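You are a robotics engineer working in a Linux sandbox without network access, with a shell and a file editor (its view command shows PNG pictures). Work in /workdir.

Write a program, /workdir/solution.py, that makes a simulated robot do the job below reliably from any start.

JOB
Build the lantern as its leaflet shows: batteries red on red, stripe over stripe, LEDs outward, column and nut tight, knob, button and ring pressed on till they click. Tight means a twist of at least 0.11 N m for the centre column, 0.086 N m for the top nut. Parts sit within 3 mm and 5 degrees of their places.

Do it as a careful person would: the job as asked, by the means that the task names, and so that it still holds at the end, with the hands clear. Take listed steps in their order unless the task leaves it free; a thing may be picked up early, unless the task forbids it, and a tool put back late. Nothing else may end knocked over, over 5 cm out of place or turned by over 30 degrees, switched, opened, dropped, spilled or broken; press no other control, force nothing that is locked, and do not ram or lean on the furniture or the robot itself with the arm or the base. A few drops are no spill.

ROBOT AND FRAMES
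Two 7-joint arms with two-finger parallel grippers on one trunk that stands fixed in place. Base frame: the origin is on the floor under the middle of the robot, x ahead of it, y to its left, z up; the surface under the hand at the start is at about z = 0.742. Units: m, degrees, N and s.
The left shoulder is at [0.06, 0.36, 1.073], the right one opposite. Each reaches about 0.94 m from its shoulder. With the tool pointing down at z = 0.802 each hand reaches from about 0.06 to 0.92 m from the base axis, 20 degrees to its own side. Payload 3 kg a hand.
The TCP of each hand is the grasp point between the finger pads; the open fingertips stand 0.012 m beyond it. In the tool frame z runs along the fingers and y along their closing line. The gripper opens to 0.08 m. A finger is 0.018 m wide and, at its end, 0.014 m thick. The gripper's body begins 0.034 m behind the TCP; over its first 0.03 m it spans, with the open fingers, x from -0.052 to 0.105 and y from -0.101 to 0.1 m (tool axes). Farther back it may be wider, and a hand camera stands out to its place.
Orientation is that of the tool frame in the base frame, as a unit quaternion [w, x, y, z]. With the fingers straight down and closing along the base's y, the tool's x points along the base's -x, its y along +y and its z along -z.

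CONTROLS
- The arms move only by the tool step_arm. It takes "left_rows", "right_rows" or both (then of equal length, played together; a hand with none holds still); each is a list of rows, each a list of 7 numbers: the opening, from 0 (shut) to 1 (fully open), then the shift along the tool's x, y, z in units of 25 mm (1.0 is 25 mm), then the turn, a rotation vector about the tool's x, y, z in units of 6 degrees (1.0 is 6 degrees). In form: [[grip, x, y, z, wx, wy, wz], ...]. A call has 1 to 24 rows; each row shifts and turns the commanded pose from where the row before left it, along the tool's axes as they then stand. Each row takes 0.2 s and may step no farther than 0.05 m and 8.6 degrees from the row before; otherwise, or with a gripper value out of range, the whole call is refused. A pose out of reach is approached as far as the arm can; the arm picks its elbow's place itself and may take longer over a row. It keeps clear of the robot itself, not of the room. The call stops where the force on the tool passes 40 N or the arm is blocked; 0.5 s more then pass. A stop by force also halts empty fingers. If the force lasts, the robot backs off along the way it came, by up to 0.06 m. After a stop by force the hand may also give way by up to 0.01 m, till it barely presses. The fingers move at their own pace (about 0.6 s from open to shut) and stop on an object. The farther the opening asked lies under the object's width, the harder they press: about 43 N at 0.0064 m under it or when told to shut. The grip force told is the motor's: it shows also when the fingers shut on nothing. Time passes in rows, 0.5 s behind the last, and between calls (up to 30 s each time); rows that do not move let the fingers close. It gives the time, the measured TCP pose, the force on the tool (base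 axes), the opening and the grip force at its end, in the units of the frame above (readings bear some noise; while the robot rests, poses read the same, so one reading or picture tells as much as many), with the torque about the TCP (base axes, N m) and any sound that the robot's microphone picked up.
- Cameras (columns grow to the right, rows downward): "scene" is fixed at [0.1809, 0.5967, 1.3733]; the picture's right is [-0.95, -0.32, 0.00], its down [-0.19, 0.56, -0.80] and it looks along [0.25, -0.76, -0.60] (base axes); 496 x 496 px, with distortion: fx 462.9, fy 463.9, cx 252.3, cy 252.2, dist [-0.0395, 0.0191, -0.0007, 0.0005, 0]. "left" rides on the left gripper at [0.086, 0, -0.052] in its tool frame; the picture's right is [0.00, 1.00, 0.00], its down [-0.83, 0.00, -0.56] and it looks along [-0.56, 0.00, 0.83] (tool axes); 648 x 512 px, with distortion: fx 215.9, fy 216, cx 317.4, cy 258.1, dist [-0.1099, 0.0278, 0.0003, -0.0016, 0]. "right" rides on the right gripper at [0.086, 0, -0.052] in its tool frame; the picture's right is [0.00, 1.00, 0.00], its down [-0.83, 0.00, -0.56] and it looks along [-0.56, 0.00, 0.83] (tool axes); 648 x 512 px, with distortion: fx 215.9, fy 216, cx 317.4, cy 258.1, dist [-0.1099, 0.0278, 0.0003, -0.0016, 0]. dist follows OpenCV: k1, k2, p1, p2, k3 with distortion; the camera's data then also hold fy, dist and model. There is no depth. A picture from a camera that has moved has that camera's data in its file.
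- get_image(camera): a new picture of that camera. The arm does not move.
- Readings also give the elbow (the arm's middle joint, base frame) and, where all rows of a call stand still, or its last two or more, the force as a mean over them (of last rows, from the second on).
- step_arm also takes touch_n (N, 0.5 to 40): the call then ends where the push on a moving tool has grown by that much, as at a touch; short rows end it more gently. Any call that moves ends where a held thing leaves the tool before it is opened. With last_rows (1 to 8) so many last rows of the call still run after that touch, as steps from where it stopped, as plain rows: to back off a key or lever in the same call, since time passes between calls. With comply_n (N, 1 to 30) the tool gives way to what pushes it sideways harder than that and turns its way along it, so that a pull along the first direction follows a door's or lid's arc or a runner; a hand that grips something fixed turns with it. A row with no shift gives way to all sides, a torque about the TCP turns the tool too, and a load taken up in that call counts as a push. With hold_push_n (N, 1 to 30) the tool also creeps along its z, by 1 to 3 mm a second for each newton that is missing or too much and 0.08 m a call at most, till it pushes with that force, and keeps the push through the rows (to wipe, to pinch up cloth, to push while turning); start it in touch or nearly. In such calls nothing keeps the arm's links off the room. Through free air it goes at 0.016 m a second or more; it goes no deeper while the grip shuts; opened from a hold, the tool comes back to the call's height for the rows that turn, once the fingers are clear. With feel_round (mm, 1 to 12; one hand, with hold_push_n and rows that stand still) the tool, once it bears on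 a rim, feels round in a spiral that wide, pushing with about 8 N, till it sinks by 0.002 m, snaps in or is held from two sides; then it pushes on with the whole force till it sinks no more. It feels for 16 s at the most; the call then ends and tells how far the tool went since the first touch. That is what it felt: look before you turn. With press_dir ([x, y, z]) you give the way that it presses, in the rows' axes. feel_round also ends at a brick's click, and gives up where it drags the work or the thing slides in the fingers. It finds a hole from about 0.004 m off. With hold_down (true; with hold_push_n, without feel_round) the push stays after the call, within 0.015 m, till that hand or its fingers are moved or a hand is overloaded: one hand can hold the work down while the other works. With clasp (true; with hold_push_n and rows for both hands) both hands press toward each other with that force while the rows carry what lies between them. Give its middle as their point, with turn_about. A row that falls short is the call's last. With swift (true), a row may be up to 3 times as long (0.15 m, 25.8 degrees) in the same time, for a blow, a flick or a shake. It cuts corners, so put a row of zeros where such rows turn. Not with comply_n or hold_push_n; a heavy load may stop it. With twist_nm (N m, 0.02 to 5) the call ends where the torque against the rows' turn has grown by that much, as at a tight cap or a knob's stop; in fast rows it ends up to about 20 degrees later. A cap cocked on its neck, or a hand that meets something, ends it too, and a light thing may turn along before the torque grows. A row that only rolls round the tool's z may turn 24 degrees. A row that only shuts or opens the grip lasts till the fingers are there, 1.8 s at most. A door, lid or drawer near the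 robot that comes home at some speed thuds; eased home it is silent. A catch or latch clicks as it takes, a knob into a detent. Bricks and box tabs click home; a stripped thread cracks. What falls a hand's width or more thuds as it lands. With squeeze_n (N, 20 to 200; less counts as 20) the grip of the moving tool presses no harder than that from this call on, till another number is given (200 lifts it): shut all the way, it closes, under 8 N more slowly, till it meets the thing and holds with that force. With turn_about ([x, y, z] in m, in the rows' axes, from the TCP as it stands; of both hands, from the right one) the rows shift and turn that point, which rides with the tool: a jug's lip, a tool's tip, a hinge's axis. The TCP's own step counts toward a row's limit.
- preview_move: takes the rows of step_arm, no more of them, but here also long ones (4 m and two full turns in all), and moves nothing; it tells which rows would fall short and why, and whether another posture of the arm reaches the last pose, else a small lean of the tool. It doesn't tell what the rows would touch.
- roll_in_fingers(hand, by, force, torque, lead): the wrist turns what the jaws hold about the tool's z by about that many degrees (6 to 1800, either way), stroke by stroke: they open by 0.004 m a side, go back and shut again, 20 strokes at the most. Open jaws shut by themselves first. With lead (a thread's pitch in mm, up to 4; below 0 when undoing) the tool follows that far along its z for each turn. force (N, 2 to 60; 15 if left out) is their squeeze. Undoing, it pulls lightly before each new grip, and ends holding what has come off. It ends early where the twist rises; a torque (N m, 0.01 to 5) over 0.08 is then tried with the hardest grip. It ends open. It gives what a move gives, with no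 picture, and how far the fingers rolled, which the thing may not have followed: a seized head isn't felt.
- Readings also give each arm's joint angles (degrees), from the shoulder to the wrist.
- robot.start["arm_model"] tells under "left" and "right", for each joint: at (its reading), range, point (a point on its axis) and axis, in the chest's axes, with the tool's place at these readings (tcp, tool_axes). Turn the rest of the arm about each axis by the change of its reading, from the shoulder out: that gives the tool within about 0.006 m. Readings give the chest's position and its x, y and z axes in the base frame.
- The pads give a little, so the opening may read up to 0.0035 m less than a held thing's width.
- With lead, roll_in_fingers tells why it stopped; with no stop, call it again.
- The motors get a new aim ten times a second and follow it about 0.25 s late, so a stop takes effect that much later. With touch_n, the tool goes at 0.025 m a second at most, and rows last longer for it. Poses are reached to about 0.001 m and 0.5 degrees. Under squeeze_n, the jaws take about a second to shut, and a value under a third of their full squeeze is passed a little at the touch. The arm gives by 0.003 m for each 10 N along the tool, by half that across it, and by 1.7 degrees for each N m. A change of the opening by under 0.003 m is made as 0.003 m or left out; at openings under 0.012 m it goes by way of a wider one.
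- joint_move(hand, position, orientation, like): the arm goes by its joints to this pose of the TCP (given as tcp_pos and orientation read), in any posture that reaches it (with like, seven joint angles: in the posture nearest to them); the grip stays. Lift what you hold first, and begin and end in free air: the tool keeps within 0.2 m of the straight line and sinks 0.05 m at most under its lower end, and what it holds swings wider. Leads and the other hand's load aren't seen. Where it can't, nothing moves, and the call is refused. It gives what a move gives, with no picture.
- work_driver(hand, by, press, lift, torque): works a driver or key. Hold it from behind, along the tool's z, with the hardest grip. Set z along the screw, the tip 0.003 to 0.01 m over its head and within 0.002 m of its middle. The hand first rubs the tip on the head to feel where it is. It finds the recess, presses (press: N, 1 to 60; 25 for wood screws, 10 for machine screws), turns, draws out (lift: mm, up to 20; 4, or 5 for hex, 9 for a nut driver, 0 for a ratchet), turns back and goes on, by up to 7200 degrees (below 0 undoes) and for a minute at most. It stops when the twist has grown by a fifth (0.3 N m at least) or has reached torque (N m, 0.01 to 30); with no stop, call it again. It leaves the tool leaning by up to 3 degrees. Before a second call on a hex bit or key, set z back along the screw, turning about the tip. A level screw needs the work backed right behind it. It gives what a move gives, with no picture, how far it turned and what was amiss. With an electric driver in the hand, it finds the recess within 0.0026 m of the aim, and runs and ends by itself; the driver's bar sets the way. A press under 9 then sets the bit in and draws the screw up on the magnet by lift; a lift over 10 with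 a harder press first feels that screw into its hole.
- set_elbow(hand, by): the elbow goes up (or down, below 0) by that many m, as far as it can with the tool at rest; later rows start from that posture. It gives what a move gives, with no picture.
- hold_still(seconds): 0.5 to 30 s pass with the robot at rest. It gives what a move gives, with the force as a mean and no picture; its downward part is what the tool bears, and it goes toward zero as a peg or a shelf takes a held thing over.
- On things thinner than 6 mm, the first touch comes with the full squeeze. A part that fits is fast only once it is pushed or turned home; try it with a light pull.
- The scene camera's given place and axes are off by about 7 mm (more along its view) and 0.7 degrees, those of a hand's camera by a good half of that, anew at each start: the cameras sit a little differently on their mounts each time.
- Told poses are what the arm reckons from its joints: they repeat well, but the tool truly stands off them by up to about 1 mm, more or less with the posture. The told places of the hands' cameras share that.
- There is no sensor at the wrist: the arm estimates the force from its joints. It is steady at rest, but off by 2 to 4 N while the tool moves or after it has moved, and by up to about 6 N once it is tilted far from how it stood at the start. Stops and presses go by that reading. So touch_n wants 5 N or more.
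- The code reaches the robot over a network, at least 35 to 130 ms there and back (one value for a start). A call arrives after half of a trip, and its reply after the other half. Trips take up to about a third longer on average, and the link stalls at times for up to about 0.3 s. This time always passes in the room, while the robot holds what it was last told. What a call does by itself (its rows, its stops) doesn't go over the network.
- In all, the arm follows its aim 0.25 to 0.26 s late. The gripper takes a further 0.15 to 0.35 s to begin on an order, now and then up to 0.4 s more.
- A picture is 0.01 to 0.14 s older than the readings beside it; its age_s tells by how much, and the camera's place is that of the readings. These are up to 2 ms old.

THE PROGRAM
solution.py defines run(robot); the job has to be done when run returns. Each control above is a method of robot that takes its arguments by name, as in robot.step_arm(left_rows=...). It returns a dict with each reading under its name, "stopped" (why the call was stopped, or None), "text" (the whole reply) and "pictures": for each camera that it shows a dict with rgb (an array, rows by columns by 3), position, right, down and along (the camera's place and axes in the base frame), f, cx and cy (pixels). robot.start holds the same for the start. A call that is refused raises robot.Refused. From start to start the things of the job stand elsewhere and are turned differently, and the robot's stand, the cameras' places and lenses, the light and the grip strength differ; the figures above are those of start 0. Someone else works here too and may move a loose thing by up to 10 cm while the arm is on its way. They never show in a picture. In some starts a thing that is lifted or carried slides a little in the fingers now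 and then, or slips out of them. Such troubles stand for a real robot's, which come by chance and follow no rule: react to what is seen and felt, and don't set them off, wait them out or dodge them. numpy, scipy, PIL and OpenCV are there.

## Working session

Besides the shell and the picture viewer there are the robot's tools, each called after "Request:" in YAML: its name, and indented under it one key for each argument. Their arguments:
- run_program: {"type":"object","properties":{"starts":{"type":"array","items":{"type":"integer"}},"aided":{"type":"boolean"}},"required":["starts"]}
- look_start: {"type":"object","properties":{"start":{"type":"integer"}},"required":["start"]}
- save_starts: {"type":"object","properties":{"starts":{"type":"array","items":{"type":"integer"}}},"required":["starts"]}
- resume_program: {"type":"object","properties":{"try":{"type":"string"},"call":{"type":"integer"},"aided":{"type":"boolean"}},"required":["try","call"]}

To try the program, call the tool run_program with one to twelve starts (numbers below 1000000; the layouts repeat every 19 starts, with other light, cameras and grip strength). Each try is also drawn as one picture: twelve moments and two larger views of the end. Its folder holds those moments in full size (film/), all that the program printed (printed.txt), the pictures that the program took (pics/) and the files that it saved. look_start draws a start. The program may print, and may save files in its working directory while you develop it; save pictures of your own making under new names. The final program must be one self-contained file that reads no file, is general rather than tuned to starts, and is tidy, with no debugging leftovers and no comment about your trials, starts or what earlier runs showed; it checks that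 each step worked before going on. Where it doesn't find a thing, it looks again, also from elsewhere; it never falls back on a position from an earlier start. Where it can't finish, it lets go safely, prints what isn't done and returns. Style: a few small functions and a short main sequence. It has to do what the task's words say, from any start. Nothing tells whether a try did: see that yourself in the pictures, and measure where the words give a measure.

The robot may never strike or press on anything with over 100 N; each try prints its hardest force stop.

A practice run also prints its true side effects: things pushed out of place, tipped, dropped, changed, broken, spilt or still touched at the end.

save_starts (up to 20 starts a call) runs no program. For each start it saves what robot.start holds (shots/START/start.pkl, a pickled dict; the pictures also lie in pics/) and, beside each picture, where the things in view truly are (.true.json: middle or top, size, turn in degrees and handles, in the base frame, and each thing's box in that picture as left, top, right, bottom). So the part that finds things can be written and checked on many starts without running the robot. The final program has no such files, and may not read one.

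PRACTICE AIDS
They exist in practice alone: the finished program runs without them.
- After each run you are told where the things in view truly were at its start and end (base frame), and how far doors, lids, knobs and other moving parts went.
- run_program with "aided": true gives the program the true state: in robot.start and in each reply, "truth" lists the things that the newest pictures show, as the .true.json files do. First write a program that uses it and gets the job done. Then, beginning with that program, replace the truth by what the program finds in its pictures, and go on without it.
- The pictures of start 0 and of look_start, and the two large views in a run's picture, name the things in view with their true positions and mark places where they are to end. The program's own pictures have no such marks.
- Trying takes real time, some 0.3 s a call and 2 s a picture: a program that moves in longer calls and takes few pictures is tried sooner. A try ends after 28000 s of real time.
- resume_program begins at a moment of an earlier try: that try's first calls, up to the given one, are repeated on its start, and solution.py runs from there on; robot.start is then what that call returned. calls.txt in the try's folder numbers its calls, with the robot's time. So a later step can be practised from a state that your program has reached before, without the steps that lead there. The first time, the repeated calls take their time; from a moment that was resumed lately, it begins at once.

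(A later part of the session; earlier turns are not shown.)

```bash
cd /workdir && cat src/a_geom.py src/b_vision.py
```

```text
import functools
import itertools
import time
from dataclasses import dataclass

import cv2
import numpy as np
from scipy import ndimage
from scipy.spatial.transform import Rotation

MM = 0.001


# ---------------------------------------------------------------- frames

def frame(pos=(0, 0, 0), yaw=0.0, pitch=0.0, roll=0.0):
    """A 4 x 4 pose; the turns (degrees) are about z, then the new y, then the new x."""
    T = np.eye(4)
    T[:3, :3] = Rotation.from_euler("ZYX", [yaw, pitch, roll], degrees=True).as_matrix()
    T[:3, 3] = pos
    return T


def twist(x):
    """The pose for a small shift x[:3] and a rotation vector x[3:]."""
    T = np.eye(4)
    T[:3, :3] = cv2.Rodrigues(np.array(x[3:6], float))[0]
    T[:3, 3] = x[:3]
    return T


def inv(T):
    return np.linalg.inv(T)


def apply(T, points):
    return np.asarray(points) @ T[:3, :3].T + T[:3, 3]


def moved(T, shift):
    """T, shifted along the base axes."""
    T = T.copy()
    T[:3, 3] += shift
    return T


def raised(T, height):
    return moved(T, (0, 0, height))


def yaw_of(T):
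    return np.degrees(np.arctan2(T[1, 0], T[0, 0]))


def tilt_of(T):
    return np.degrees(np.arccos(np.clip(T[2, 2], -1, 1)))


def wrap(angle, period=360.0):
    return (angle + period / 2) % period - period / 2


def norm(v):
    return np.linalg.norm(v, axis=-1)

# ---------------------------------------------------------------- pictures and outline fitting

CAMERA = frame((0.0864, 0, -0.0512), 0, -34.21) @ frame(yaw=90)
# Weights of red, green, blue and of thin bright lines, by which an outline stands out.
LIGHT, DARK, RIDGE = np.array([[.8, .2, 0, 0], [-.3, -.3, -.4, 0], [0, 0, 0, 2.]])
GREEN, RED, BLUE = np.array([[0, 1., -1, 0], [.35, -.35, 0, 0], [0, 0, 1, 0]])
WARM, YELLOW = np.array([[1., 0, -1, 0], [.5, .5, -1, 0]])


def cylinder(radius, z0, z1=None, x=0.0, y=0.0):
    """Corner points of an upright cylinder, or of a disc; sizes in mm."""
    a = np.linspace(0, 2 * np.pi, 40, endpoint=False)
    rims = [np.c_[x + radius * np.cos(a), y + radius * np.sin(a), np.full(40, z)] for z in (z0, z1) if z is not None]
    return np.vstack(rims) * MM


def block(sx, sy, z0, z1=None, x=0.0, y=0.0, corner=0.0):
    """Corner points of a block with rounded upright edges, or of a flat patch; sizes in mm."""
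    a = np.radians(np.concatenate([90 * k + np.linspace(0, 90, 7 if corner else 1) for k in range(4)]))
    signs = np.repeat([[1, 1], [-1, 1], [-1, -1], [1, -1]], len(a) // 4, axis=0)
    xy = signs * [sx / 2 - corner, sy / 2 - corner] + corner * np.c_[np.cos(a), np.sin(a)] + [x, y]
    return np.vstack([np.c_[xy, np.full(len(xy), z)] for z in (z0, z1) if z is not None]) * MM


class View:
    """A hand camera's picture, freed of lens distortion, with the tool pose at which it was taken."""

    def __init__(self, picture, tool, width, mount):
        self.K = np.array([[picture["f"], 0, picture["cx"]], [0, picture["fy"], picture["cy"]], [0, 0, 1]])
        size = picture["rgb"].shape[1::-1]
        maps = cv2.initUndistortRectifyMap(self.K, np.array(picture["dist"], float), None, self.K, size, cv2.CV_32FC1)
        rgb = cv2.remap(picture["rgb"].astype(np.float32), *maps, cv2.INTER_CUBIC)
        lines = cv2.morphologyEx(cv2.GaussianBlur(rgb[..., 0], (0, 0), 0.8), cv2.MORPH_TOPHAT,
                                 cv2.getStructuringElement(cv2.MORPH_ELLIPSE, (9, 9)))
        self.image = np.dstack([rgb, lines])
        self.tool, self.width, self.mount = tool, width, mount

    @property
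    def camera(self):
        return self.tool @ self.mount

    def pixels(self, points):
        """Pixels of points that are given in the camera's frame."""
        return points[..., :2] / np.maximum(points[..., 2:], 1e-3) * self.K.diagonal()[:2] + self.K[:2, 2]

    def project(self, points):
        return self.pixels(apply(inv(self.camera), points))

    def sample(self, uv, image=None):
        uv = uv.astype(np.float32)
        if image is None:
            return cv2.remap(self.image, uv[..., 0], uv[..., 1], cv2.INTER_CUBIC)
        return cv2.remap(image, uv[..., 0], uv[..., 1], cv2.INTER_NEAREST)

    def open_pixels(self, covers=()):
        """A mask of what is hidden neither by the hand nor by convex covers, given by their corners."""
        mask = np.zeros(self.image.shape[:2], np.uint8)
        mask[4:-4, 4:-4] = 1
        half = self.width / 2 / MM
        hand = [block(44, 200, -34, -40)]
        for side in (1, -1):
            hand += [block(17.6, 14.2, -5.8, 10, y=side * (half + 7.1)),
                     np.vstack([block(17.6, 6, -5.8, y=side * (half + 11.5)), block(21, 26, -34, y=side * (half + 13)),
                                block(21, 12, -20, y=side * (half + 20))])]
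        for corners in [apply(self.tool, piece) for piece in hand] + list(covers):
            hull = cv2.convexHull(self.project(corners).round().astype(np.int32))
            cv2.fillConvexPoly(mask, hull, 0)
        return cv2.erode(mask, np.ones((3, 3), np.uint8))


def outline(view, corners, to_camera, spacing=2.0):
    """Points along the outline of a convex piece, their pixels, and the outward normals there."""
    uv = view.pixels(apply(to_camera, corners))
    a = cv2.convexHull(uv.astype(np.float32), returnPoints=False).ravel()
    b = np.roll(a, -1)
    length = norm(uv[b] - uv[a]) + 1e-9
    ends = np.cumsum(length)
    count = int(np.clip(ends[-1] / spacing, 12, 250))
    at = (np.arange(count) + 0.5) * ends[-1] / count
    k = np.searchsorted(ends, at)
    t = ((ends[k] - at) / length[k])[:, None]
    points = t * corners[a[k]] + (1 - t) * corners[b[k]]
    along = (uv[b[k]] - uv[a[k]]) / length[k, None]
    return points, view.pixels(apply(to_camera, points)), np.c_[along[:, 1], -along[:, 0]]


def find_edges(view, pieces, to_camera, reach, mask=None):
    """Looks across each outline for the step in its colour: model points, edge pixels, normals, step sizes."""
    steps = np.arange(-reach - 1.5, reach + 1.51, 0.5)
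    found = []
    for corners, colour in pieces:
        points, uv, normal = outline(view, corners, to_camera)
        profile = view.sample(uv[:, None] + steps[None, :, None] * normal[:, None])
        slope = -ndimage.gaussian_filter1d(profile, 1.5, axis=1, order=1, mode="nearest") * 2
        slope = slope @ colour if colour is not None else norm(slope[..., :3])
        k = np.argmax(slope[:, 2:-2] * (1 - 0.4 * (steps[2:-2] / (reach + 1)) ** 2), axis=1) + 2
        rows = np.arange(len(k))
        k = k - 1 + np.argmax([slope[rows, k + d] for d in (-1, 0, 1)], axis=0)
        before, peak, after = (slope[rows, k + d] for d in (-1, 0, 1))
        offset = steps[k] + 0.25 * (before - after) / np.minimum(before - 2 * peak + after, -1e-6)
        strength = np.where((peak >= before) & (peak >= after), peak, 0)
        keep = np.ones(len(k), bool) if mask is None else view.sample(uv[None], mask)[0] > 0
        edge = uv + np.clip(offset, -99, 99)[:, None] * normal
        found.append([column[keep] for column in (points, edge, normal, strength)])
    return [np.concatenate(column) for column in zip(*found)]


def fit(sightings, spread, reaches=(8, 4, 2.5, 2), weakest=2.5):
    """Fits parameters x, from zero and of the given spread, so that outlines lie on edges.

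    A sighting is (view, mask, pieces, place), where place(x) is the pieces' pose in the camera's frame.
    Returns x and, for each sighting, the share of its outline that is matched.
    """
    spread = np.array(spread, float)
    x = np.zeros(len(spread))
    for reach in reaches:
        edges = [find_edges(view, pieces, place(x * spread), reach, mask) for view, mask, pieces, place in sightings]
        trust = [np.clip(e[3] / weakest - 0.5, 0, 1.5) / 1.5 for e in edges]

        def misfit(x):
            return [((view.pixels(apply(place(x * spread), points)) - uv) * normal).sum(1)
                    for (view, _, _, place), (points, uv, normal, _) in zip(sightings, edges)]

        r = np.concatenate(misfit(x))
        J = np.array([(np.concatenate(misfit(x + 0.01 * e)) - r) / 0.01 for e in np.eye(len(x))]).T
        step = np.zeros(len(x))
        for scale in np.geomspace(reach, max(reach / 4, 0.5), 6):
            weight = np.concatenate(trust) / (1 + ((r + J @ step) / scale) ** 2) ** 2
            step = -np.linalg.solve(J.T @ (J * weight[:, None]) + np.eye(len(x)), J.T @ (weight * r) + x)
        x = x + step
    return x * spread, [float(np.sum(t * (np.abs(r) < 1.2)) / max(len(t), 10)) for t, r in zip(trust, misfit(x))]


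def fit_standing(views, pieces, pose, covers=(), shift=0.004, turn=0.1, **options):
    """The pose of a thing that stands level, near the given one, and the share of its outline that is matched."""
    def placed(x):
        return pose @ twist([x[0], x[1], 0, 0, 0, x[2]])

    sightings = [(v, v.open_pixels(covers), pieces, lambda x, c=inv(v.camera): c @ placed(x)) for v in views]
    x, shares = fit(sightings, [shift, shift, turn], **options)
    return placed(x), float(np.mean(shares))


def finger_pieces(width):
    half = width / 2 / MM
    return [piece for side in (1, -1) for piece in (
        (block(18.9, 8.8, -4.5, 9.8, x=-0.65, y=side * (half + 5.0)), DARK),
        (block(0, 5.05, -4.5, 10.0, x=8.8, y=side * (half + 11.92)), LIGHT))]


def mount_by_fingers(view):
    """A first guess of how a camera sits on its hand."""
    tries = []
    for dx, dy in itertools.product((-0.006, 0, 0.006), repeat=2):
        start = CAMERA @ frame((dx, dy, 0))
        x, shares = fit([(view, None, finger_pieces(view.width), lambda x: inv(start @ frame(x)))], [0.005] * 3,
                        reaches=(12, 8, 4, 2))
        tries.append((shares[0], start @ frame(x)))
    return max(tries, key=lambda t: t[0])[1]


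def calibrate(views, things):
    """How a camera truly sits on its hand, from the fingers and from things (pieces, pose) seen from several sides."""
    start = views[0].mount
    sightings = []
    for view in views:
        sightings.append((view, None, finger_pieces(view.width), lambda x: inv(start @ twist(x[:6]))))
        mask = view.open_pixels()
        for k, (pieces, pose) in enumerate(things):
            def place(x, tool=view.tool, pose=pose, k=6 + 3 * k):
                return inv(tool @ start @ twist(x[:6])) @ pose @ twist([x[k], x[k + 1], 0, 0, 0, x[k + 2]])
            sightings.append((view, mask, pieces, place))
    x, _ = fit(sightings, [0.004] * 3 + [0.007] * 3 + [0.004, 0.004, 0.05] * len(things), reaches=(8, 4, 2.5, 2))
    return start @ twist(x[:6])
```

```bash
cd /workdir && cat src/c_parts.py src/d_arm.py
```

```text
# ---------------------------------------------------------------- the things (mm, from the middle of their foot)

@dataclass
class Kind:
    looks: list             # convex pieces, each with the colour step at its outline
    body: list              # blocks (sx, sy, z0, z1, corner, x, y) that it fills
    key: tuple = None       # a flat outline and its colour step, by which it is searched
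    yaws: tuple = (0,)      # turns of the key that are tried
    faces: int = 1          # turns that the key cannot tell apart
    least: float = 0.45     # the score from which it counts as found


def round_body(diameter, z0, z1, x=0.0, y=0.0):
    return diameter, diameter, z0, z1, diameter / 2, x, y


SOCKETS = [(31, 31), (-31, 31), (-31, -31), (31, -31)]
BOARD_SLOTS, ROD_HOLES, COLUMN_HOLE = (63, 21, -21, -63), (105, 63, 21, -21), -67
SHEET = frame(pitch=-60) @ frame((0.15, 0, 0))
RING_AT_REST = frame((0, 0, 0.0055), 0, -9.5)
RING = [(np.vstack([cylinder(15 + 3 * np.cos(a), 3 * np.sin(a)) for a in np.radians(np.arange(-90, 91, 30))]), YELLOW),
        (cylinder(11.7, 0), -YELLOW), (apply(frame(pitch=90), cylinder(8, 14, 28.5)), YELLOW)]

KINDS = {
    "mat": Kind([(block(666, 830, 0), -WARM)],
                [(2000, 200, 0, 900, 0, 0, -650), (200, 2000, 0, 900, 0, 450), (700, 400, 0, 10, 0, 0, 650),
                 (140, 400, 0, 55, 0, -15, 673), (700, 400, 0, 120, 0, 0, 880)],
                (block(666, 830, 0), -WARM), least=0),
    "leaflet": Kind([(apply(SHEET, block(300, 420, 0)), LIGHT)], [(200, 420, 0, 10, 0, 100)],
                    (block(24, 420, 0, x=12), LIGHT), tuple(range(-24, 25, 2)), least=0),
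    "rod rack": Kind([(block(52, 258, 0, 6), WARM)], [(52, 258, 0, 6), (24, 212, 0, 30, 0, 0, 19), round_body(7, 0, 20, 4, -111)],
                     (block(52, 258, 6), WARM), (-6, -3, 0, 3, 6), least=0.3),
    "board rack": Kind([(block(52, 162, 0, 6), WARM)], [(52, 162, 0, 6), (18, 158, 0, 19)],
                       (block(52, 162, 6), WARM), (-6, -3, 0, 3, 6), least=0.3),
    "deck": Kind([(block(99.2, 99.2, 0, 35.3, corner=15.6), GREEN), (cylinder(25.7, 35.3, 49.4), LIGHT),
                  (cylinder(4.25, 49.4), DARK), (cylinder(2.65, 35.3, 43.8, y=40), RED)]
                 + [(block(14.9, 2.45, 49.4, y=y), DARK) for y in (15, -15)]
                 + [(block(2.45, 14.9, 49.4, x=x), DARK) for x in (15, -15)]
                 + [(cylinder(3.1, 50.7, x=x, y=y), DARK) for x, y in SOCKETS],
                 [(100, 100, 0, 37, 15), round_body(52, 0, 51), round_body(6, 0, 46, 0, 40), round_body(6, 0, 46, 0, -40)]
                 + [round_body(13, 0, 52, x, y) for x, y in SOCKETS],
                 (block(99, 99, 28, corner=15), GREEN), tuple(range(0, 90, 9)), 4, 0.3),
    "hood": Kind([(np.vstack([cylinder(54, 0, 7), cylinder(17.5, 26)]), GREEN), (cylinder(4.3, 26), DARK)],
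                 [round_body(108, 0, 9), round_body(72, 0, 16), round_body(36, 0, 28)], (cylinder(54, 5), GREEN), least=0.3),
    "base": Kind([(np.vstack([block(99, 99, 0, 10.5, corner=15), block(92, 92, 19, corner=11)]), GREEN),
                  (cylinder(6.9, 15), RED), (cylinder(4.5, 15), DARK),
                  (block(12, 18, 4, x=25, y=19.3), RED), (block(12, 18, 4, x=25, y=-19.3), RED)],
                 [(100, 100, 0, 20, 15)], (block(97, 97, 12, corner=14), GREEN), tuple(range(0, 90, 9)), 4, 0.3),
    "battery": Kind([(block(65, 22, 0, 35), -BLUE), (block(13, 22, 0, 35, x=26), RED)], [(65, 22, 0, 36)],
                    (cylinder(11, 26, x=26), RED), faces=24),
    "retainer": Kind([(cylinder(25, 0, 13), LIGHT), (cylinder(7.5, 13), DARK)], [round_body(50, 0, 14)],
                     (cylinder(25, 11), LIGHT)),
    "ring": Kind([(apply(RING_AT_REST, corners), colour) for corners, colour in RING],
                 [round_body(36, 0, 10), (16, 16, 1, 17, 0, 21)], (cylinder(18, 5), YELLOW), faces=18),
    "nut": Kind([(cylinder(14.7, 0, 11), DARK)], [round_body(30, 0, 12)], (cylinder(14.7, 8), DARK)),
    "button": Kind([(cylinder(7, 0, 13), RED)], [round_body(14, 0, 14)], (cylinder(7.5, 8), RED)),
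    "knob": Kind([(cylinder(8.5, 0, 12), DARK)], [round_body(17, 0, 14)], (cylinder(9, 8), DARK)),
    "globe": Kind([(cylinder(29, 0, 91), LIGHT), (cylinder(29.2, 91), RIDGE), (cylinder(26.3, 91), -RIDGE)],
                  [round_body(58, 0, 92)], (cylinder(30.5, 91), RIDGE), least=0.2),
    "board": Kind([(block(1.6, 14, 0, 70), LIGHT)], [(4, 15, 0, 70)]),
    "rod": Kind([(cylinder(3, 0, 91), None)], [round_body(7, 0, 91)]),
    "column": Kind([(cylinder(3.5, 0, 54), None), (cylinder(8, 54, 116), None), (cylinder(3.5, 135, 176), None)],
                   [round_body(8, 0, 176), round_body(18, 54, 135)]),
}
# ---------------------------------------------------------------- room to move

TABLE = 0.742


def lattice(x0, x1, y0, y1, z0, z1, step):
    """Points on the faces of a box; sizes in mm."""
    axes = [np.linspace(a, b, int(np.ceil(abs(b - a) / step)) + 1) for a, b in ((x0, x1), (y0, y1), (z0, z1))]
    points = np.stack(np.meshgrid(*axes), -1).reshape(-1, 3)
    return points[((points == [x0, y0, z0]) | (points == [x1, y1, z1])).any(1)] * MM


@functools.cache
def hand_points(opening):
    """Points on the hand's surface, in the tool's frame."""
    half = opening / 2 / MM
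    finger = np.vstack([lattice(-9, 9, half, half + 14.2, -6, 12, 4), lattice(-10, 10, half, half + 21, -14, -6, 6),
                        lattice(-11, 11, half, half + 27, -34, -14, 7)])
    body = [lattice(-21, 21, -101, 101, -45, -34, 8), lattice(-32, 32, -101, 101, -95, -60, 12),
            lattice(-52, -25, -17, 17, -75, -41, 7), lattice(70, 107, -23, 23, -85, -42, 10),
            lattice(30, 70, -12, 12, -100, -70, 12), lattice(-50, 50, -50, 50, -260, -100, 25)]
    return np.vstack([finger, finger * [1, -1, 1]] + body)


class Solid:
    """A block with rounded upright edges that a hand must keep off; sizes in mm."""

    def __init__(self, pose, sx, sy, z0, z1, corner=0.0, x=0.0, y=0.0):
        self.pose = pose @ frame(np.array([x, y, (z0 + z1) / 2]) * MM)
        self.half, self.corner = np.array([sx, sy, z1 - z0]) / 2 * MM, corner * MM
        extent = np.abs(self.pose[:3, :3]) @ self.half
        self.low, self.high = self.pose[:3, 3] - extent, self.pose[:3, 3] + extent

    def distance(self, points):
        beyond = np.abs((points - self.pose[:3, 3]) @ self.pose[:3, :3]) - self.half
        flat = beyond[:, :2] + self.corner
        side = norm(np.maximum(flat, 0)) + np.minimum(flat.max(1), 0) - self.corner
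        return np.hypot(np.maximum(side, 0), np.maximum(beyond[:, 2], 0)) + np.minimum(np.maximum(side, beyond[:, 2]), 0)


def clearance(tool, points, solids, enough=0.03):
    """How near the points, which ride with the tool, come to any of the solids."""
    points = apply(tool, points)
    low, high = points.min(0), points.max(0)
    least = enough
    for solid in solids:
        if (solid.low - least < high).all() and (solid.high + least > low).all():
            near = points[((points > solid.low - enough) & (points < solid.high + enough)).all(1)]
            least = min(least, solid.distance(near).min(initial=enough))
    return least


# ---------------------------------------------------------------- arms

def pointing(pos, yaw=0.0, lean=0.0, sway=0.0):
    """Tool pose with the fingers down; a lean takes the wrist to the camera's side, a sway to a finger's side."""
    return frame(pos, yaw, 180 - lean, sway)


def heading(tool):
    return np.degrees(np.arctan2(-tool[0, 1], tool[1, 1]))


def between(a, b, step=0.04, turn=8.0, spin=0.0):
    """Poses on the straight way from a to b, without a; spin is the part of the turn that is about the vertical."""
    rotation = Rotation.from_matrix(a[:3, :3].T @ (frame(yaw=-spin) @ b)[:3, :3]).as_rotvec()
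    shift = b[:3, 3] - a[:3, 3]
    count = max(1, int(np.ceil(max(norm(shift) / step, (np.degrees(norm(rotation)) + abs(spin)) / turn))))
    poses = []
    for t in np.arange(1, count + 1) / count:
        poses.append(frame(yaw=spin * t) @ a @ twist([0, 0, 0, *rotation * t]))
        poses[-1][:3, 3] = a[:3, 3] + shift * t
    return poses


class Chain:
    """An arm's joints, to tell what it reaches with ease."""

    def __init__(self, model, chest, side):
        self.rest, self.limits = np.array(model["at"]), np.array(model["range"])
        self.points, self.axes = np.array(model["point"]) + chest, np.array(model["axis"])
        self.tool = frame(np.array(model["tcp"]) + chest)
        self.tool[:3, :3] = Rotation.from_matrix(np.array(model["tool_axes"]).T).as_matrix()
        self.sign = 1 if side == "right" else -1

    def bearing(self, tool):
        offset = tool[:3, 3] - self.points[0]
        return np.degrees(np.arctan2(offset[1], offset[0]))

    def wound(self, tool):
        """The tool's heading, counted the way round that the wrist can turn."""
        middle = self.bearing(tool) + 45 * self.sign
        return middle + wrap(heading(tool) - middle)

    def forward(self, joints):
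        T, points, axes = np.eye(4), [], []
        for point, axis, angle in zip(self.points, self.axes, np.radians(joints - self.rest)):
            points.append(apply(T, point))
            axes.append(T[:3, :3] @ axis)
            turn = twist([0, 0, 0, *axis * angle])
            turn[:3, 3] = point - turn[:3, :3] @ point
            T = T @ turn
        return T @ self.tool, np.array(points), np.array(axes)

    def solve(self, tool):
        """Joint angles for a tool pose with the elbow up, or None."""
        bearing = self.bearing(tool)
        joints = np.array([self.sign * bearing, 25, 0, 105, 0, 50, self.sign * (bearing - self.wound(tool))])
        for _ in range(25):
            now, points, axes = self.forward(joints)
            error = np.r_[tool[:3, 3] - now[:3, 3], 0.3 * cv2.Rodrigues(tool[:3, :3] @ now[:3, :3].T)[0].ravel()]
            if norm(error) < 0.001:
                return joints
            J = np.vstack([np.cross(axes, now[:3, 3] - points).T, 0.3 * axes.T]) * [1, 1, 0, 1, 1, 1, 1]
            step = np.degrees(J.T @ np.linalg.solve(J @ J.T + 1e-4 * np.eye(6), error))
            joints = joints + step / max(1, np.abs(step).max() / 25)
        return None

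    def swing(self, joints):
        """How far the elbow stands aside from the upright plane through shoulder and wrist."""
        points = self.forward(joints)[1]
        across = np.cross((0, 0, 1), points[5] - points[1])
        return abs((points[3] - points[1]) @ across) / norm(across)

    def ease(self, joints):
        """Degrees left to the nearest joint limit, stretched elbow or straight wrist; below 0 if out of reach."""
        if joints is None:
            return -90.0
        return min((joints - self.limits[:, 0]).min(), (self.limits[:, 1] - joints).min(), joints[3] - 30, joints[5] + 5)

    def balls(self, joints):
        """Centres and radii of balls that wrap the elbow, the forearm and the wrist."""
        tool, points, axes = self.forward(joints)
        back, inward, wrist = -self.sign * axes[4], self.sign * axes[5], points[5]
        centres = [points[3] + 0.06 * axes[3], points[3] - 0.06 * axes[3], wrist + 0.29 * back, wrist + 0.22 * back,
                   wrist + 0.16 * back + 0.05 * inward, wrist + 0.08 * back + 0.07 * inward, wrist + 0.075 * inward, wrist,
                   points[6] - 0.08 * tool[:3, 2], points[6] - 0.125 * tool[:3, 2]]
        return np.array(centres), np.array([65, 65, 65, 62, 55, 50, 60, 60, 55, 55]) * MM

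    def clearance(self, joints, solids):
        centres, radii = self.balls(joints)
        lowest = (centres[:, 2] - radii).min()
        return min([0.1] + [(solid.distance(centres) - radii).min() for solid in solids if solid.high[2] > lowest - 0.06])


class Arm:
    def __init__(self, robot, side):
        self.robot, self.side = robot, side
        self.chain = Chain(robot.start["arm_model"][side], np.array(robot.start["chest position"]), side)
        self.home = pointing((0.42, -0.37 * self.chain.sign, 1.38))
        self.mount, self.opening, self.heard = CAMERA, 0.08, ""
        self.read(robot.start)

    def read(self, reply):
        self.reply = reply
        w, x, y, z = reply[self.side + "_orientation"]
        self.pose = frame(reply[self.side + "_tcp_pos"])
        self.pose[:3, :3] = Rotation.from_quat([x, y, z, w]).as_matrix()
        self.force = np.array(reply[self.side + "_force"], float)
        self.width = reply[self.side + "_gripper_width"]
        self.joints = np.array(reply[self.side + "_joint angles"], float)
        self.heard += str(reply.get("heard", ""))
        return reply

    def row(self, a, b):
        d = inv(a) @ b
        turn = Rotation.from_matrix(d[:3, :3]).as_rotvec(degrees=True)
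        return [float(v) for v in (self.opening / 0.08, *d[:3, 3] / 0.025, *turn / 6)]

    def follow(self, poses, **options):
        """Leads the tool through the poses; False if it was stopped on the way."""
        rows = [self.row(a, b) for a, b in zip([self.pose] + poses, poses)]
        for i in range(0, len(rows), 24):
            if self.read(self.robot.step_arm(**{self.side + "_rows": rows[i:i + 24]}, **options))["stopped"]:
                return False
        return True

    def leg(self, a, b, **pace):
        return between(a, b, spin=self.chain.wound(b) - self.chain.wound(a), **pace)

    def way(self, targets, **pace):
        return [pose for a, b in zip([self.pose, *targets], targets) for pose in self.leg(a, b, **pace)]

    def move(self, *targets, step=0.04, turn=8.0, **options):
        return self.follow(self.way(targets, step=step, turn=turn) + [targets[-1]] * 2, **options)

    def settle(self, goal, within=0.0003):
        """Goes to the goal and takes out what the joints fall short by."""
        for _ in range(4):
            self.move(goal, step=0.01)
            if norm((goal - self.pose)[:3, 3] * [1, 1, 0.4]) < within:
                break

    def probe(self, goal, force=6.0, step=0.002):
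        """Goes slowly to the goal, unless the tool is pushed back by the force; tells if it was."""
        return not self.follow(between(self.pose, goal, step), touch_n=force)

    def raise_elbow(self):
        """Takes out the sideways swing that the elbow gathers on long ways."""
        if self.chain.swing(self.joints) > 0.05:
            log("swing", round(self.chain.swing(self.joints), 3), self.joints, vec(self.pose))
            self.read(self.robot.set_elbow(hand=self.side, by=0.2))
            log("  now", round(self.chain.swing(self.joints), 3), self.joints, vec(self.pose), self.reply["stopped"])

    def grip(self, opening, **options):
        self.opening = opening
        self.follow([self.pose], **options)

    def look(self):
        picture = self.robot.get_image(camera=self.side)["pictures"][self.side]
        return View(picture, self.pose, self.width, self.mount)
```

```bash
cd /workdir && cat src/e_find.py src/f_bench.py
```

```text
# ---------------------------------------------------------------- finding things

LOOSE = ("deck", "hood", "base", "battery 1", "battery 2", "retainer", "ring", "nut", "button", "knob", "globe")
CELL = 0.002
GRID = np.stack(np.meshgrid(np.arange(0.16, 1.14, CELL), np.arange(-0.70, 0.56, CELL), [TABLE], indexing="ij"), -1)[:, :, 0]


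def sharpness(view, points):
    """How well a view shows the points: best from near and from straight above."""
    offset = view.camera[:3, 3] - points
    return (offset[..., 2] / norm(offset)) ** 3 / norm(offset) ** 2


def edge_field(views, colour, height, covers):
    """The direction of the colour's rise all over the table at a height, as the views agree on it."""
    points = GRID + [0, 0, height]
    total, weights = 0, 1e-3
    for view in views:
        seen = apply(inv(view.camera), points)
        uv = view.pixels(seen)
        weight = cv2.erode(view.sample(uv, view.open_pixels(covers)), np.ones((5, 5))) * (seen[..., 2] > 0.02)
        weight = weight * sharpness(view, points)
        rise = np.stack(np.gradient(cv2.GaussianBlur(view.sample(uv) @ colour, (0, 0), 0.9)), -1)
        total = total + rise * (weight / np.sqrt((rise ** 2).sum(-1) + 3.0 ** 2))[..., None]
        weights = weights + weight
    return (total / weights[..., None]).astype(np.float32)


def outline_match(field, corners):
    """For each cell, how much of a flat outline around it lies on edges that rise inward."""
    a, b = corners[:, :2] / CELL, np.roll(corners[:, :2], -1, 0) / CELL
    half = int(np.abs(a).max()) + 2
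    kernel = np.zeros((2 * half + 1, 2 * half + 1, 2), np.float32)
    for p, q in zip(a, b):
        count = int(norm(q - p) * 2) + 1
        cells = np.round(np.linspace(p, q, count + 1)[:-1]).astype(int) + half
        np.add.at(kernel, (cells[:, 0], cells[:, 1]), np.array([p[1] - q[1], q[0] - p[0]]) / count)
    return sum(cv2.filter2D(field[..., k], -1, kernel[..., k], borderType=cv2.BORDER_CONSTANT) for k in (0, 1)) / norm(b - a).sum()


def edge_support(views, masks, pieces, pose, reach):
    """The mean strength of the edges along the pieces' outlines, each piece counting alike."""
    steps = [find_edges(view, [piece], inv(view.camera) @ pose, reach, mask)[3]
             for view, mask in zip(views, masks) for piece in pieces]
    return np.mean([np.clip(s, 0, 15).sum() / max(len(s), 1) for s in steps])


def best_views(views, pose, covers, count=2):
    def worth(view):
        shown = view.sample(view.project(apply(pose, cylinder(25, 10)))[None], view.open_pixels(covers)).mean()
        return shown * sharpness(view, pose[:3, 3])
    return sorted(views, key=worth)[-count:]


def search(kind, views, allowed, covers, tries=3):
    """The likeliest pose of a thing of this kind within the allowed cells, and how well it matches there."""
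    corners, colour = kind.key
    pivot = frame((*corners[:, :2].mean(0), 0))
    field = edge_field(views, colour, corners[0, 2], covers)
    matches = np.array([outline_match(field, apply(frame(yaw=yaw) @ inv(pivot), corners)) for yaw in kind.yaws])
    match, results = matches.max(0) * allowed, []
    for _ in range(tries):
        cell = np.unravel_index(np.argmax(match), match.shape)
        pose = frame(GRID[cell], kind.yaws[np.argmax(matches[:, cell[0], cell[1]])]) @ inv(pivot)
        near = best_views(views, pose, covers)
        masks = [view.open_pixels(covers) for view in near]
        for reach in (4, 1.5):
            pose = max((pose @ pivot @ frame(yaw=360 * k / kind.faces) @ inv(pivot) for k in range(kind.faces)),
                       key=lambda p: edge_support(near, masks, kind.looks, p, reach))
            pose, share = fit_standing(near, kind.looks, pose, covers, reaches=(reach + 2, 3, 2))
        results.append((np.sqrt(max(match[cell], 0)) * share, pose))
        match[norm(GRID - GRID[cell]) < 0.015] = 0
    score, pose = max(results, key=lambda result: result[0])
    return pose, score


def kind_of(name):
    return KINDS[name.rstrip(" 1234")]


def bodies_of(name):
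    return [(*body, 0, 0, 0)[:7] for body in kind_of(name).body]


def solids_of(name, pose):
    solids = [Solid(pose, *body) for body in bodies_of(name)]
    return solids + [Solid(pose @ SHEET, 304, 424, -150, 3)] * (name == "leaflet")


def covers_of(name, pose):
    if name in ("mat", "globe"):
        return []
    covers = [block(sx, sy, z0, z1, x, y, corner) for sx, sy, z0, z1, corner, x, y in bodies_of(name)]
    if name == "leaflet":
        covers = [np.vstack(covers + [kind_of(name).looks[0][0]])]
    return [apply(pose, corners) for corners in covers]


class Scene(dict):
    """The poses of the things, by name."""

    def solids(self, *without):
        return [solid for name, pose in self.items() if name not in without for solid in solids_of(name, pose)]

    def covers(self, *without):
        return [cover for name, pose in self.items() if name not in without for cover in covers_of(name, pose)]

    def free_cells(self, *without, gap=0.004):
        """Cells of the table that the known things leave free."""
        points = GRID.reshape(-1, 3) + [0, 0, 0.003]
        free = Solid(self["mat"], 666, 930, -10, 10, y=-50).distance(points) < 0
        for solid in self.solids(*without):
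            near = free & (norm(points - solid.pose[:3, 3]) < norm(solid.half) + gap)
            free[near] = solid.distance(points[near]) > gap
        return free.reshape(GRID.shape[:2])

    def find(self, name, views, allowed=None):
        """Looks for a thing all over the table and notes its pose; False if it does not show."""
        allowed = self.free_cells(name) if allowed is None else allowed
        pose, score = search(kind_of(name), views, allowed, self.covers(name))
        log("find", name, round(score, 2), vec(pose)[[0, 1, 5]])
        if score > kind_of(name).least:
            self[name] = pose
        return score > kind_of(name).least

    def map_table(self, views_by_hand):
        """Finds everything in the hands' first pictures, and with them how each camera sits."""
        views = sum(views_by_hand, [])
        self.find("mat", views, True)
        self.find("leaflet", views, norm(GRID - self["mat"][:3, 3] - (0.13, 0, 0)) < 0.15)
        large = [name for name in LOOSE[:3] if self.find(name, views)]
        for own in views_by_hand:
            mount = calibrate(own, [(KINDS[name].looks, self[name]) for name in large])
            for view in own:
                view.mount = mount
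        for name in ("leaflet", *large):
            self[name] = fit_standing(best_views(views, self[name], []), KINDS[name].looks, self[name])[0]
        for name in ("rod rack", "board rack"):
            self.find(name, views)
        for k in range(4):
            self[f"board {k + 1}"] = self["board rack"] @ frame((0, BOARD_SLOTS[k] * MM, 0.006))
            self[f"rod {k + 1}"] = self["rod rack"] @ frame((0, ROD_HOLES[k] * MM, 0.006))
        self["column"] = self["rod rack"] @ frame((0, COLUMN_HOLE * MM, 0.006))
        for name in LOOSE[3:]:
            self.find(name, views)
# ---------------------------------------------------------------- the two arms at the table

class Trouble(Exception):
    """A step did not work."""


class Lost(Trouble):
    """A thing is not where it should be: on its spot, or in the fingers."""

    def __init__(self, name, how):
        super().__init__(f"the {name} {how}")
        self.name = name


# Places (x, y, heading) from which the hands look at the table: first always, then only for what is missed.
SURVEY = {"left": [(0.72, 0.16, -20), (0.52, -0.05, -80), (0.50, 0.22, 0)],
          "right": [(0.50, -0.37, 0), (0.72, -0.37, 20), (0.55, -0.10, 80)]}
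MORE_VIEWS = [(0.72, -0.27, 110), (0.70, 0.10, -120), (0.70, -0.42, 70), (0.68, -0.08, 100), (0.40, -0.42, 0),
              (0.40, -0.15, 0), (0.40, 0.15, 0), (0.58, 0.28, -60), (0.56, -0.44, 60)]
LOOKOUT = 1.045


@functools.cache
def body_points(name):
    return np.vstack([block(sx, sy, z, None, x, y, corner) for sx, sy, z0, z1, corner, x, y in bodies_of(name)
                      for z in np.linspace(z0, z1, int((z1 - z0) / 12) + 2)])


@dataclass
class Load:
    """The thing in a hand."""
    name: str
    pose: np.ndarray        # in the tool's frame
    width: float


class Bench:
    """The two arms, and what is known of the table and of the lantern so far."""

    def __init__(self, robot):
        self.robot = robot
        self.arms = [Arm(robot, "left"), Arm(robot, "right")]
        self.arm, self.load = self.arms[0], None
        self.scene, self.built = Scene(), {"base": np.eye(4)}

    def survey(self):
        """Finds all things, and how the cameras sit."""
        views = []
        for arm in self.arms[::-1]:
            arm.move(raised(arm.pose, max(0, 1.05 - arm.pose[2, 3])), arm.home)
        for arm in self.arms:
            views.append([])
            for x, y, yaw in SURVEY[arm.side]:
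                arm.move(pointing((x, y, LOOKOUT), yaw, -15))
                views[-1].append(arm.look())
            arm.move(arm.home)
            mount = mount_by_fingers(views[-1][0])
            for view in views[-1]:
                view.mount = mount
        self.scene.map_table(views)
        for arm, own in zip(self.arms, views):
            arm.mount = own[0].mount
        for name in LOOSE:
            if name not in self.scene:
                self.look_for(name)

    def look_for(self, name):
        """Searches the table for a loose thing, first where it was last, then from ever more sides."""
        spots = list(MORE_VIEWS)
        if name in self.scene:
            x, y = self.scene.pop(name)[:2, 3]
            spots.sort(key=lambda spot: np.hypot(spot[0] - x, spot[1] - y))
            spots.insert(0, (np.clip(x, 0.4, 0.72), np.clip(y, -0.42, 0.28), 0))
        views = []
        for x, y, yaw in spots:
            self.use(self.arms[int(y < 0)])
            self.travel(pointing((x, y, LOOKOUT), yaw, -15))
            views.append(self.arm.look())
            if self.scene.find(name, views):
                return
        raise Trouble(f"the {name} is nowhere to be seen")

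    def look_round(self, x, y):
        """Pictures of a spot from three sides, each from as near as the hand can get."""
        self.use(self.arms[int(y < 0)])
        arm, views = self.arm, []
        arm.opening, solids = 0.08, self.obstacles(arm)
        middle = arm.chain.bearing(frame((x, y, 0))) + 45 * arm.chain.sign
        for yaw in middle + np.array([-115, 0, 115]) * np.sign(middle - arm.chain.wound(arm.pose) + 0.01):
            for height, back in itertools.product((0.13, 0.17, 0.21, 0.25, 0.29), (0, 0.05, -0.05, 0.1)):
                tool = pointing(apply(frame((x, y, TABLE + height), middle - 45 * arm.chain.sign), (-back, 0, 0)), yaw)
                if self.comfort(arm, tool, 0.08, solids) > 0.6:
                    self.travel(tool)
                    views.append(arm.look())
                    break
        return views

    def set_lantern(self, pose):
        for name, place in self.built.items():
            self.scene[name] = pose @ place

    def use(self, arm):
        """Makes an arm the working one, with the other out of its way."""
        if arm is not self.arm:
            self.park()
        self.arm = arm

    def park(self):
        if norm(self.arm.pose[:3, 3] - self.arm.home[:3, 3]) > 0.01:
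            self.travel(self.arm.home)

    def obstacles(self, arm, *without):
        other = self.arms[arm is self.arms[0]]
        return self.scene.solids(*without) + [Solid(other.home, 230, 230, -450, 20, 100)]

    def check_load(self):
        if self.load and self.arm.width < min(self.load.width - 0.004, self.load.width / 3 + 0.0001):
            name, self.load = self.load.name, None
            log("LOST", name, vec(self.arm.pose))
            raise Lost(name, "slipped out of the fingers")

    def move(self, *targets, **pace):
        arrived = self.arm.move(*targets, **pace)
        self.check_load()
        if not arrived:
            raise Trouble("the arm was stopped on its way")

    def ways(self, goal):
        """Ways to the goal, lowest first: up, across and down, also with a swerve away from the side wall."""
        start = self.arm.pose
        lowest = min(max(start[2, 3], goal[2, 3]), min(start[2, 3], goal[2, 3]) + 0.1)
        for height in lowest + np.r_[0:0.3:0.02, -0.02:-0.11:-0.02]:
            ends = [raised(end, max(0, height - end[2, 3])) for end in (start, goal)]
            yield ends
            if min(start[1, 3], goal[1, 3]) < -0.38:
                yield [ends[0]] + [moved(end, (0, max(0, -0.38 - end[1, 3]), 0)) for end in ends] + [ends[1]]

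    def arm_follows(self, stops, solids):
        """Whether the joints can lead the tool through the stops, with the arm clear of everything."""
        chain, joints = self.arm.chain, self.arm.joints
        ease, room = min(chain.ease(joints) - 3, -15), min(chain.clearance(joints, solids) - 0.003, 0.003)
        for pose in self.arm.way(stops):
            joints = chain.solve(pose)
            if chain.ease(joints) < ease or chain.clearance(joints, solids) < room:
                log("arm cannot follow", vec(pose), joints)
                return False
        return True

    def travel(self, goal, gap=0.015):
        """Takes the working hand to the goal over the lowest clear way."""
        arm, carried = self.arm, [self.load] * bool(self.load)
        points = np.vstack([hand_points(round(max(arm.opening, arm.width), 3))]
                           + [apply(load.pose, body_points(load.name)) for load in carried])
        solids = self.obstacles(arm, *[load.name for load in carried])
        gap = min([gap] + [clearance(raised(end, 0.3), points, solids[:-1]) - 0.002 for end in (arm.pose, goal)])
        for stops in self.ways(goal):
            across = [stops[0]] + [pose for a, b in zip(stops, stops[1:]) for pose in arm.leg(a, b, step=0.015, turn=6)]
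            if all(clearance(pose, points, solids[:-1]) >= gap for pose in across) and self.arm_follows(stops + [goal], solids):
                self.move(*stops)
                arm.raise_elbow()
                return self.move(goal)
        raise Trouble("there is no clear way for the arm")

    def comfort(self, arm, tool, opening, solids):
        """1 or more where the hand has room and the arm is at ease, below 0 where it cannot go."""
        if norm(tool[:3, 3] - arm.chain.points[0]) > 0.95:
            return -9.0
        room = min(clearance(raised(tool, up), hand_points(round(opening, 3)), solids) for up in (0, 0.03))
        if room < 0:
            return -1 + room
        postures = [arm.chain.solve(raised(tool, up)) for up in (0, 0.08)]
        ease = min(map(arm.chain.ease, postures))
        if ease > 0:
            room = min(room, arm.chain.clearance(postures[0], solids) / 2)
        natural = 1 - abs(arm.chain.wound(tool) - arm.chain.bearing(tool)) / 180 - 30 * max(0, arm.chain.sign * tool[1, 3] - 0.17)
        return min(room / 0.008, ease / 20, 1) + 0.1 * min(room / 0.03, 1) + 0.1 * min(ease / 45, 1) + 0.1 * natural
```

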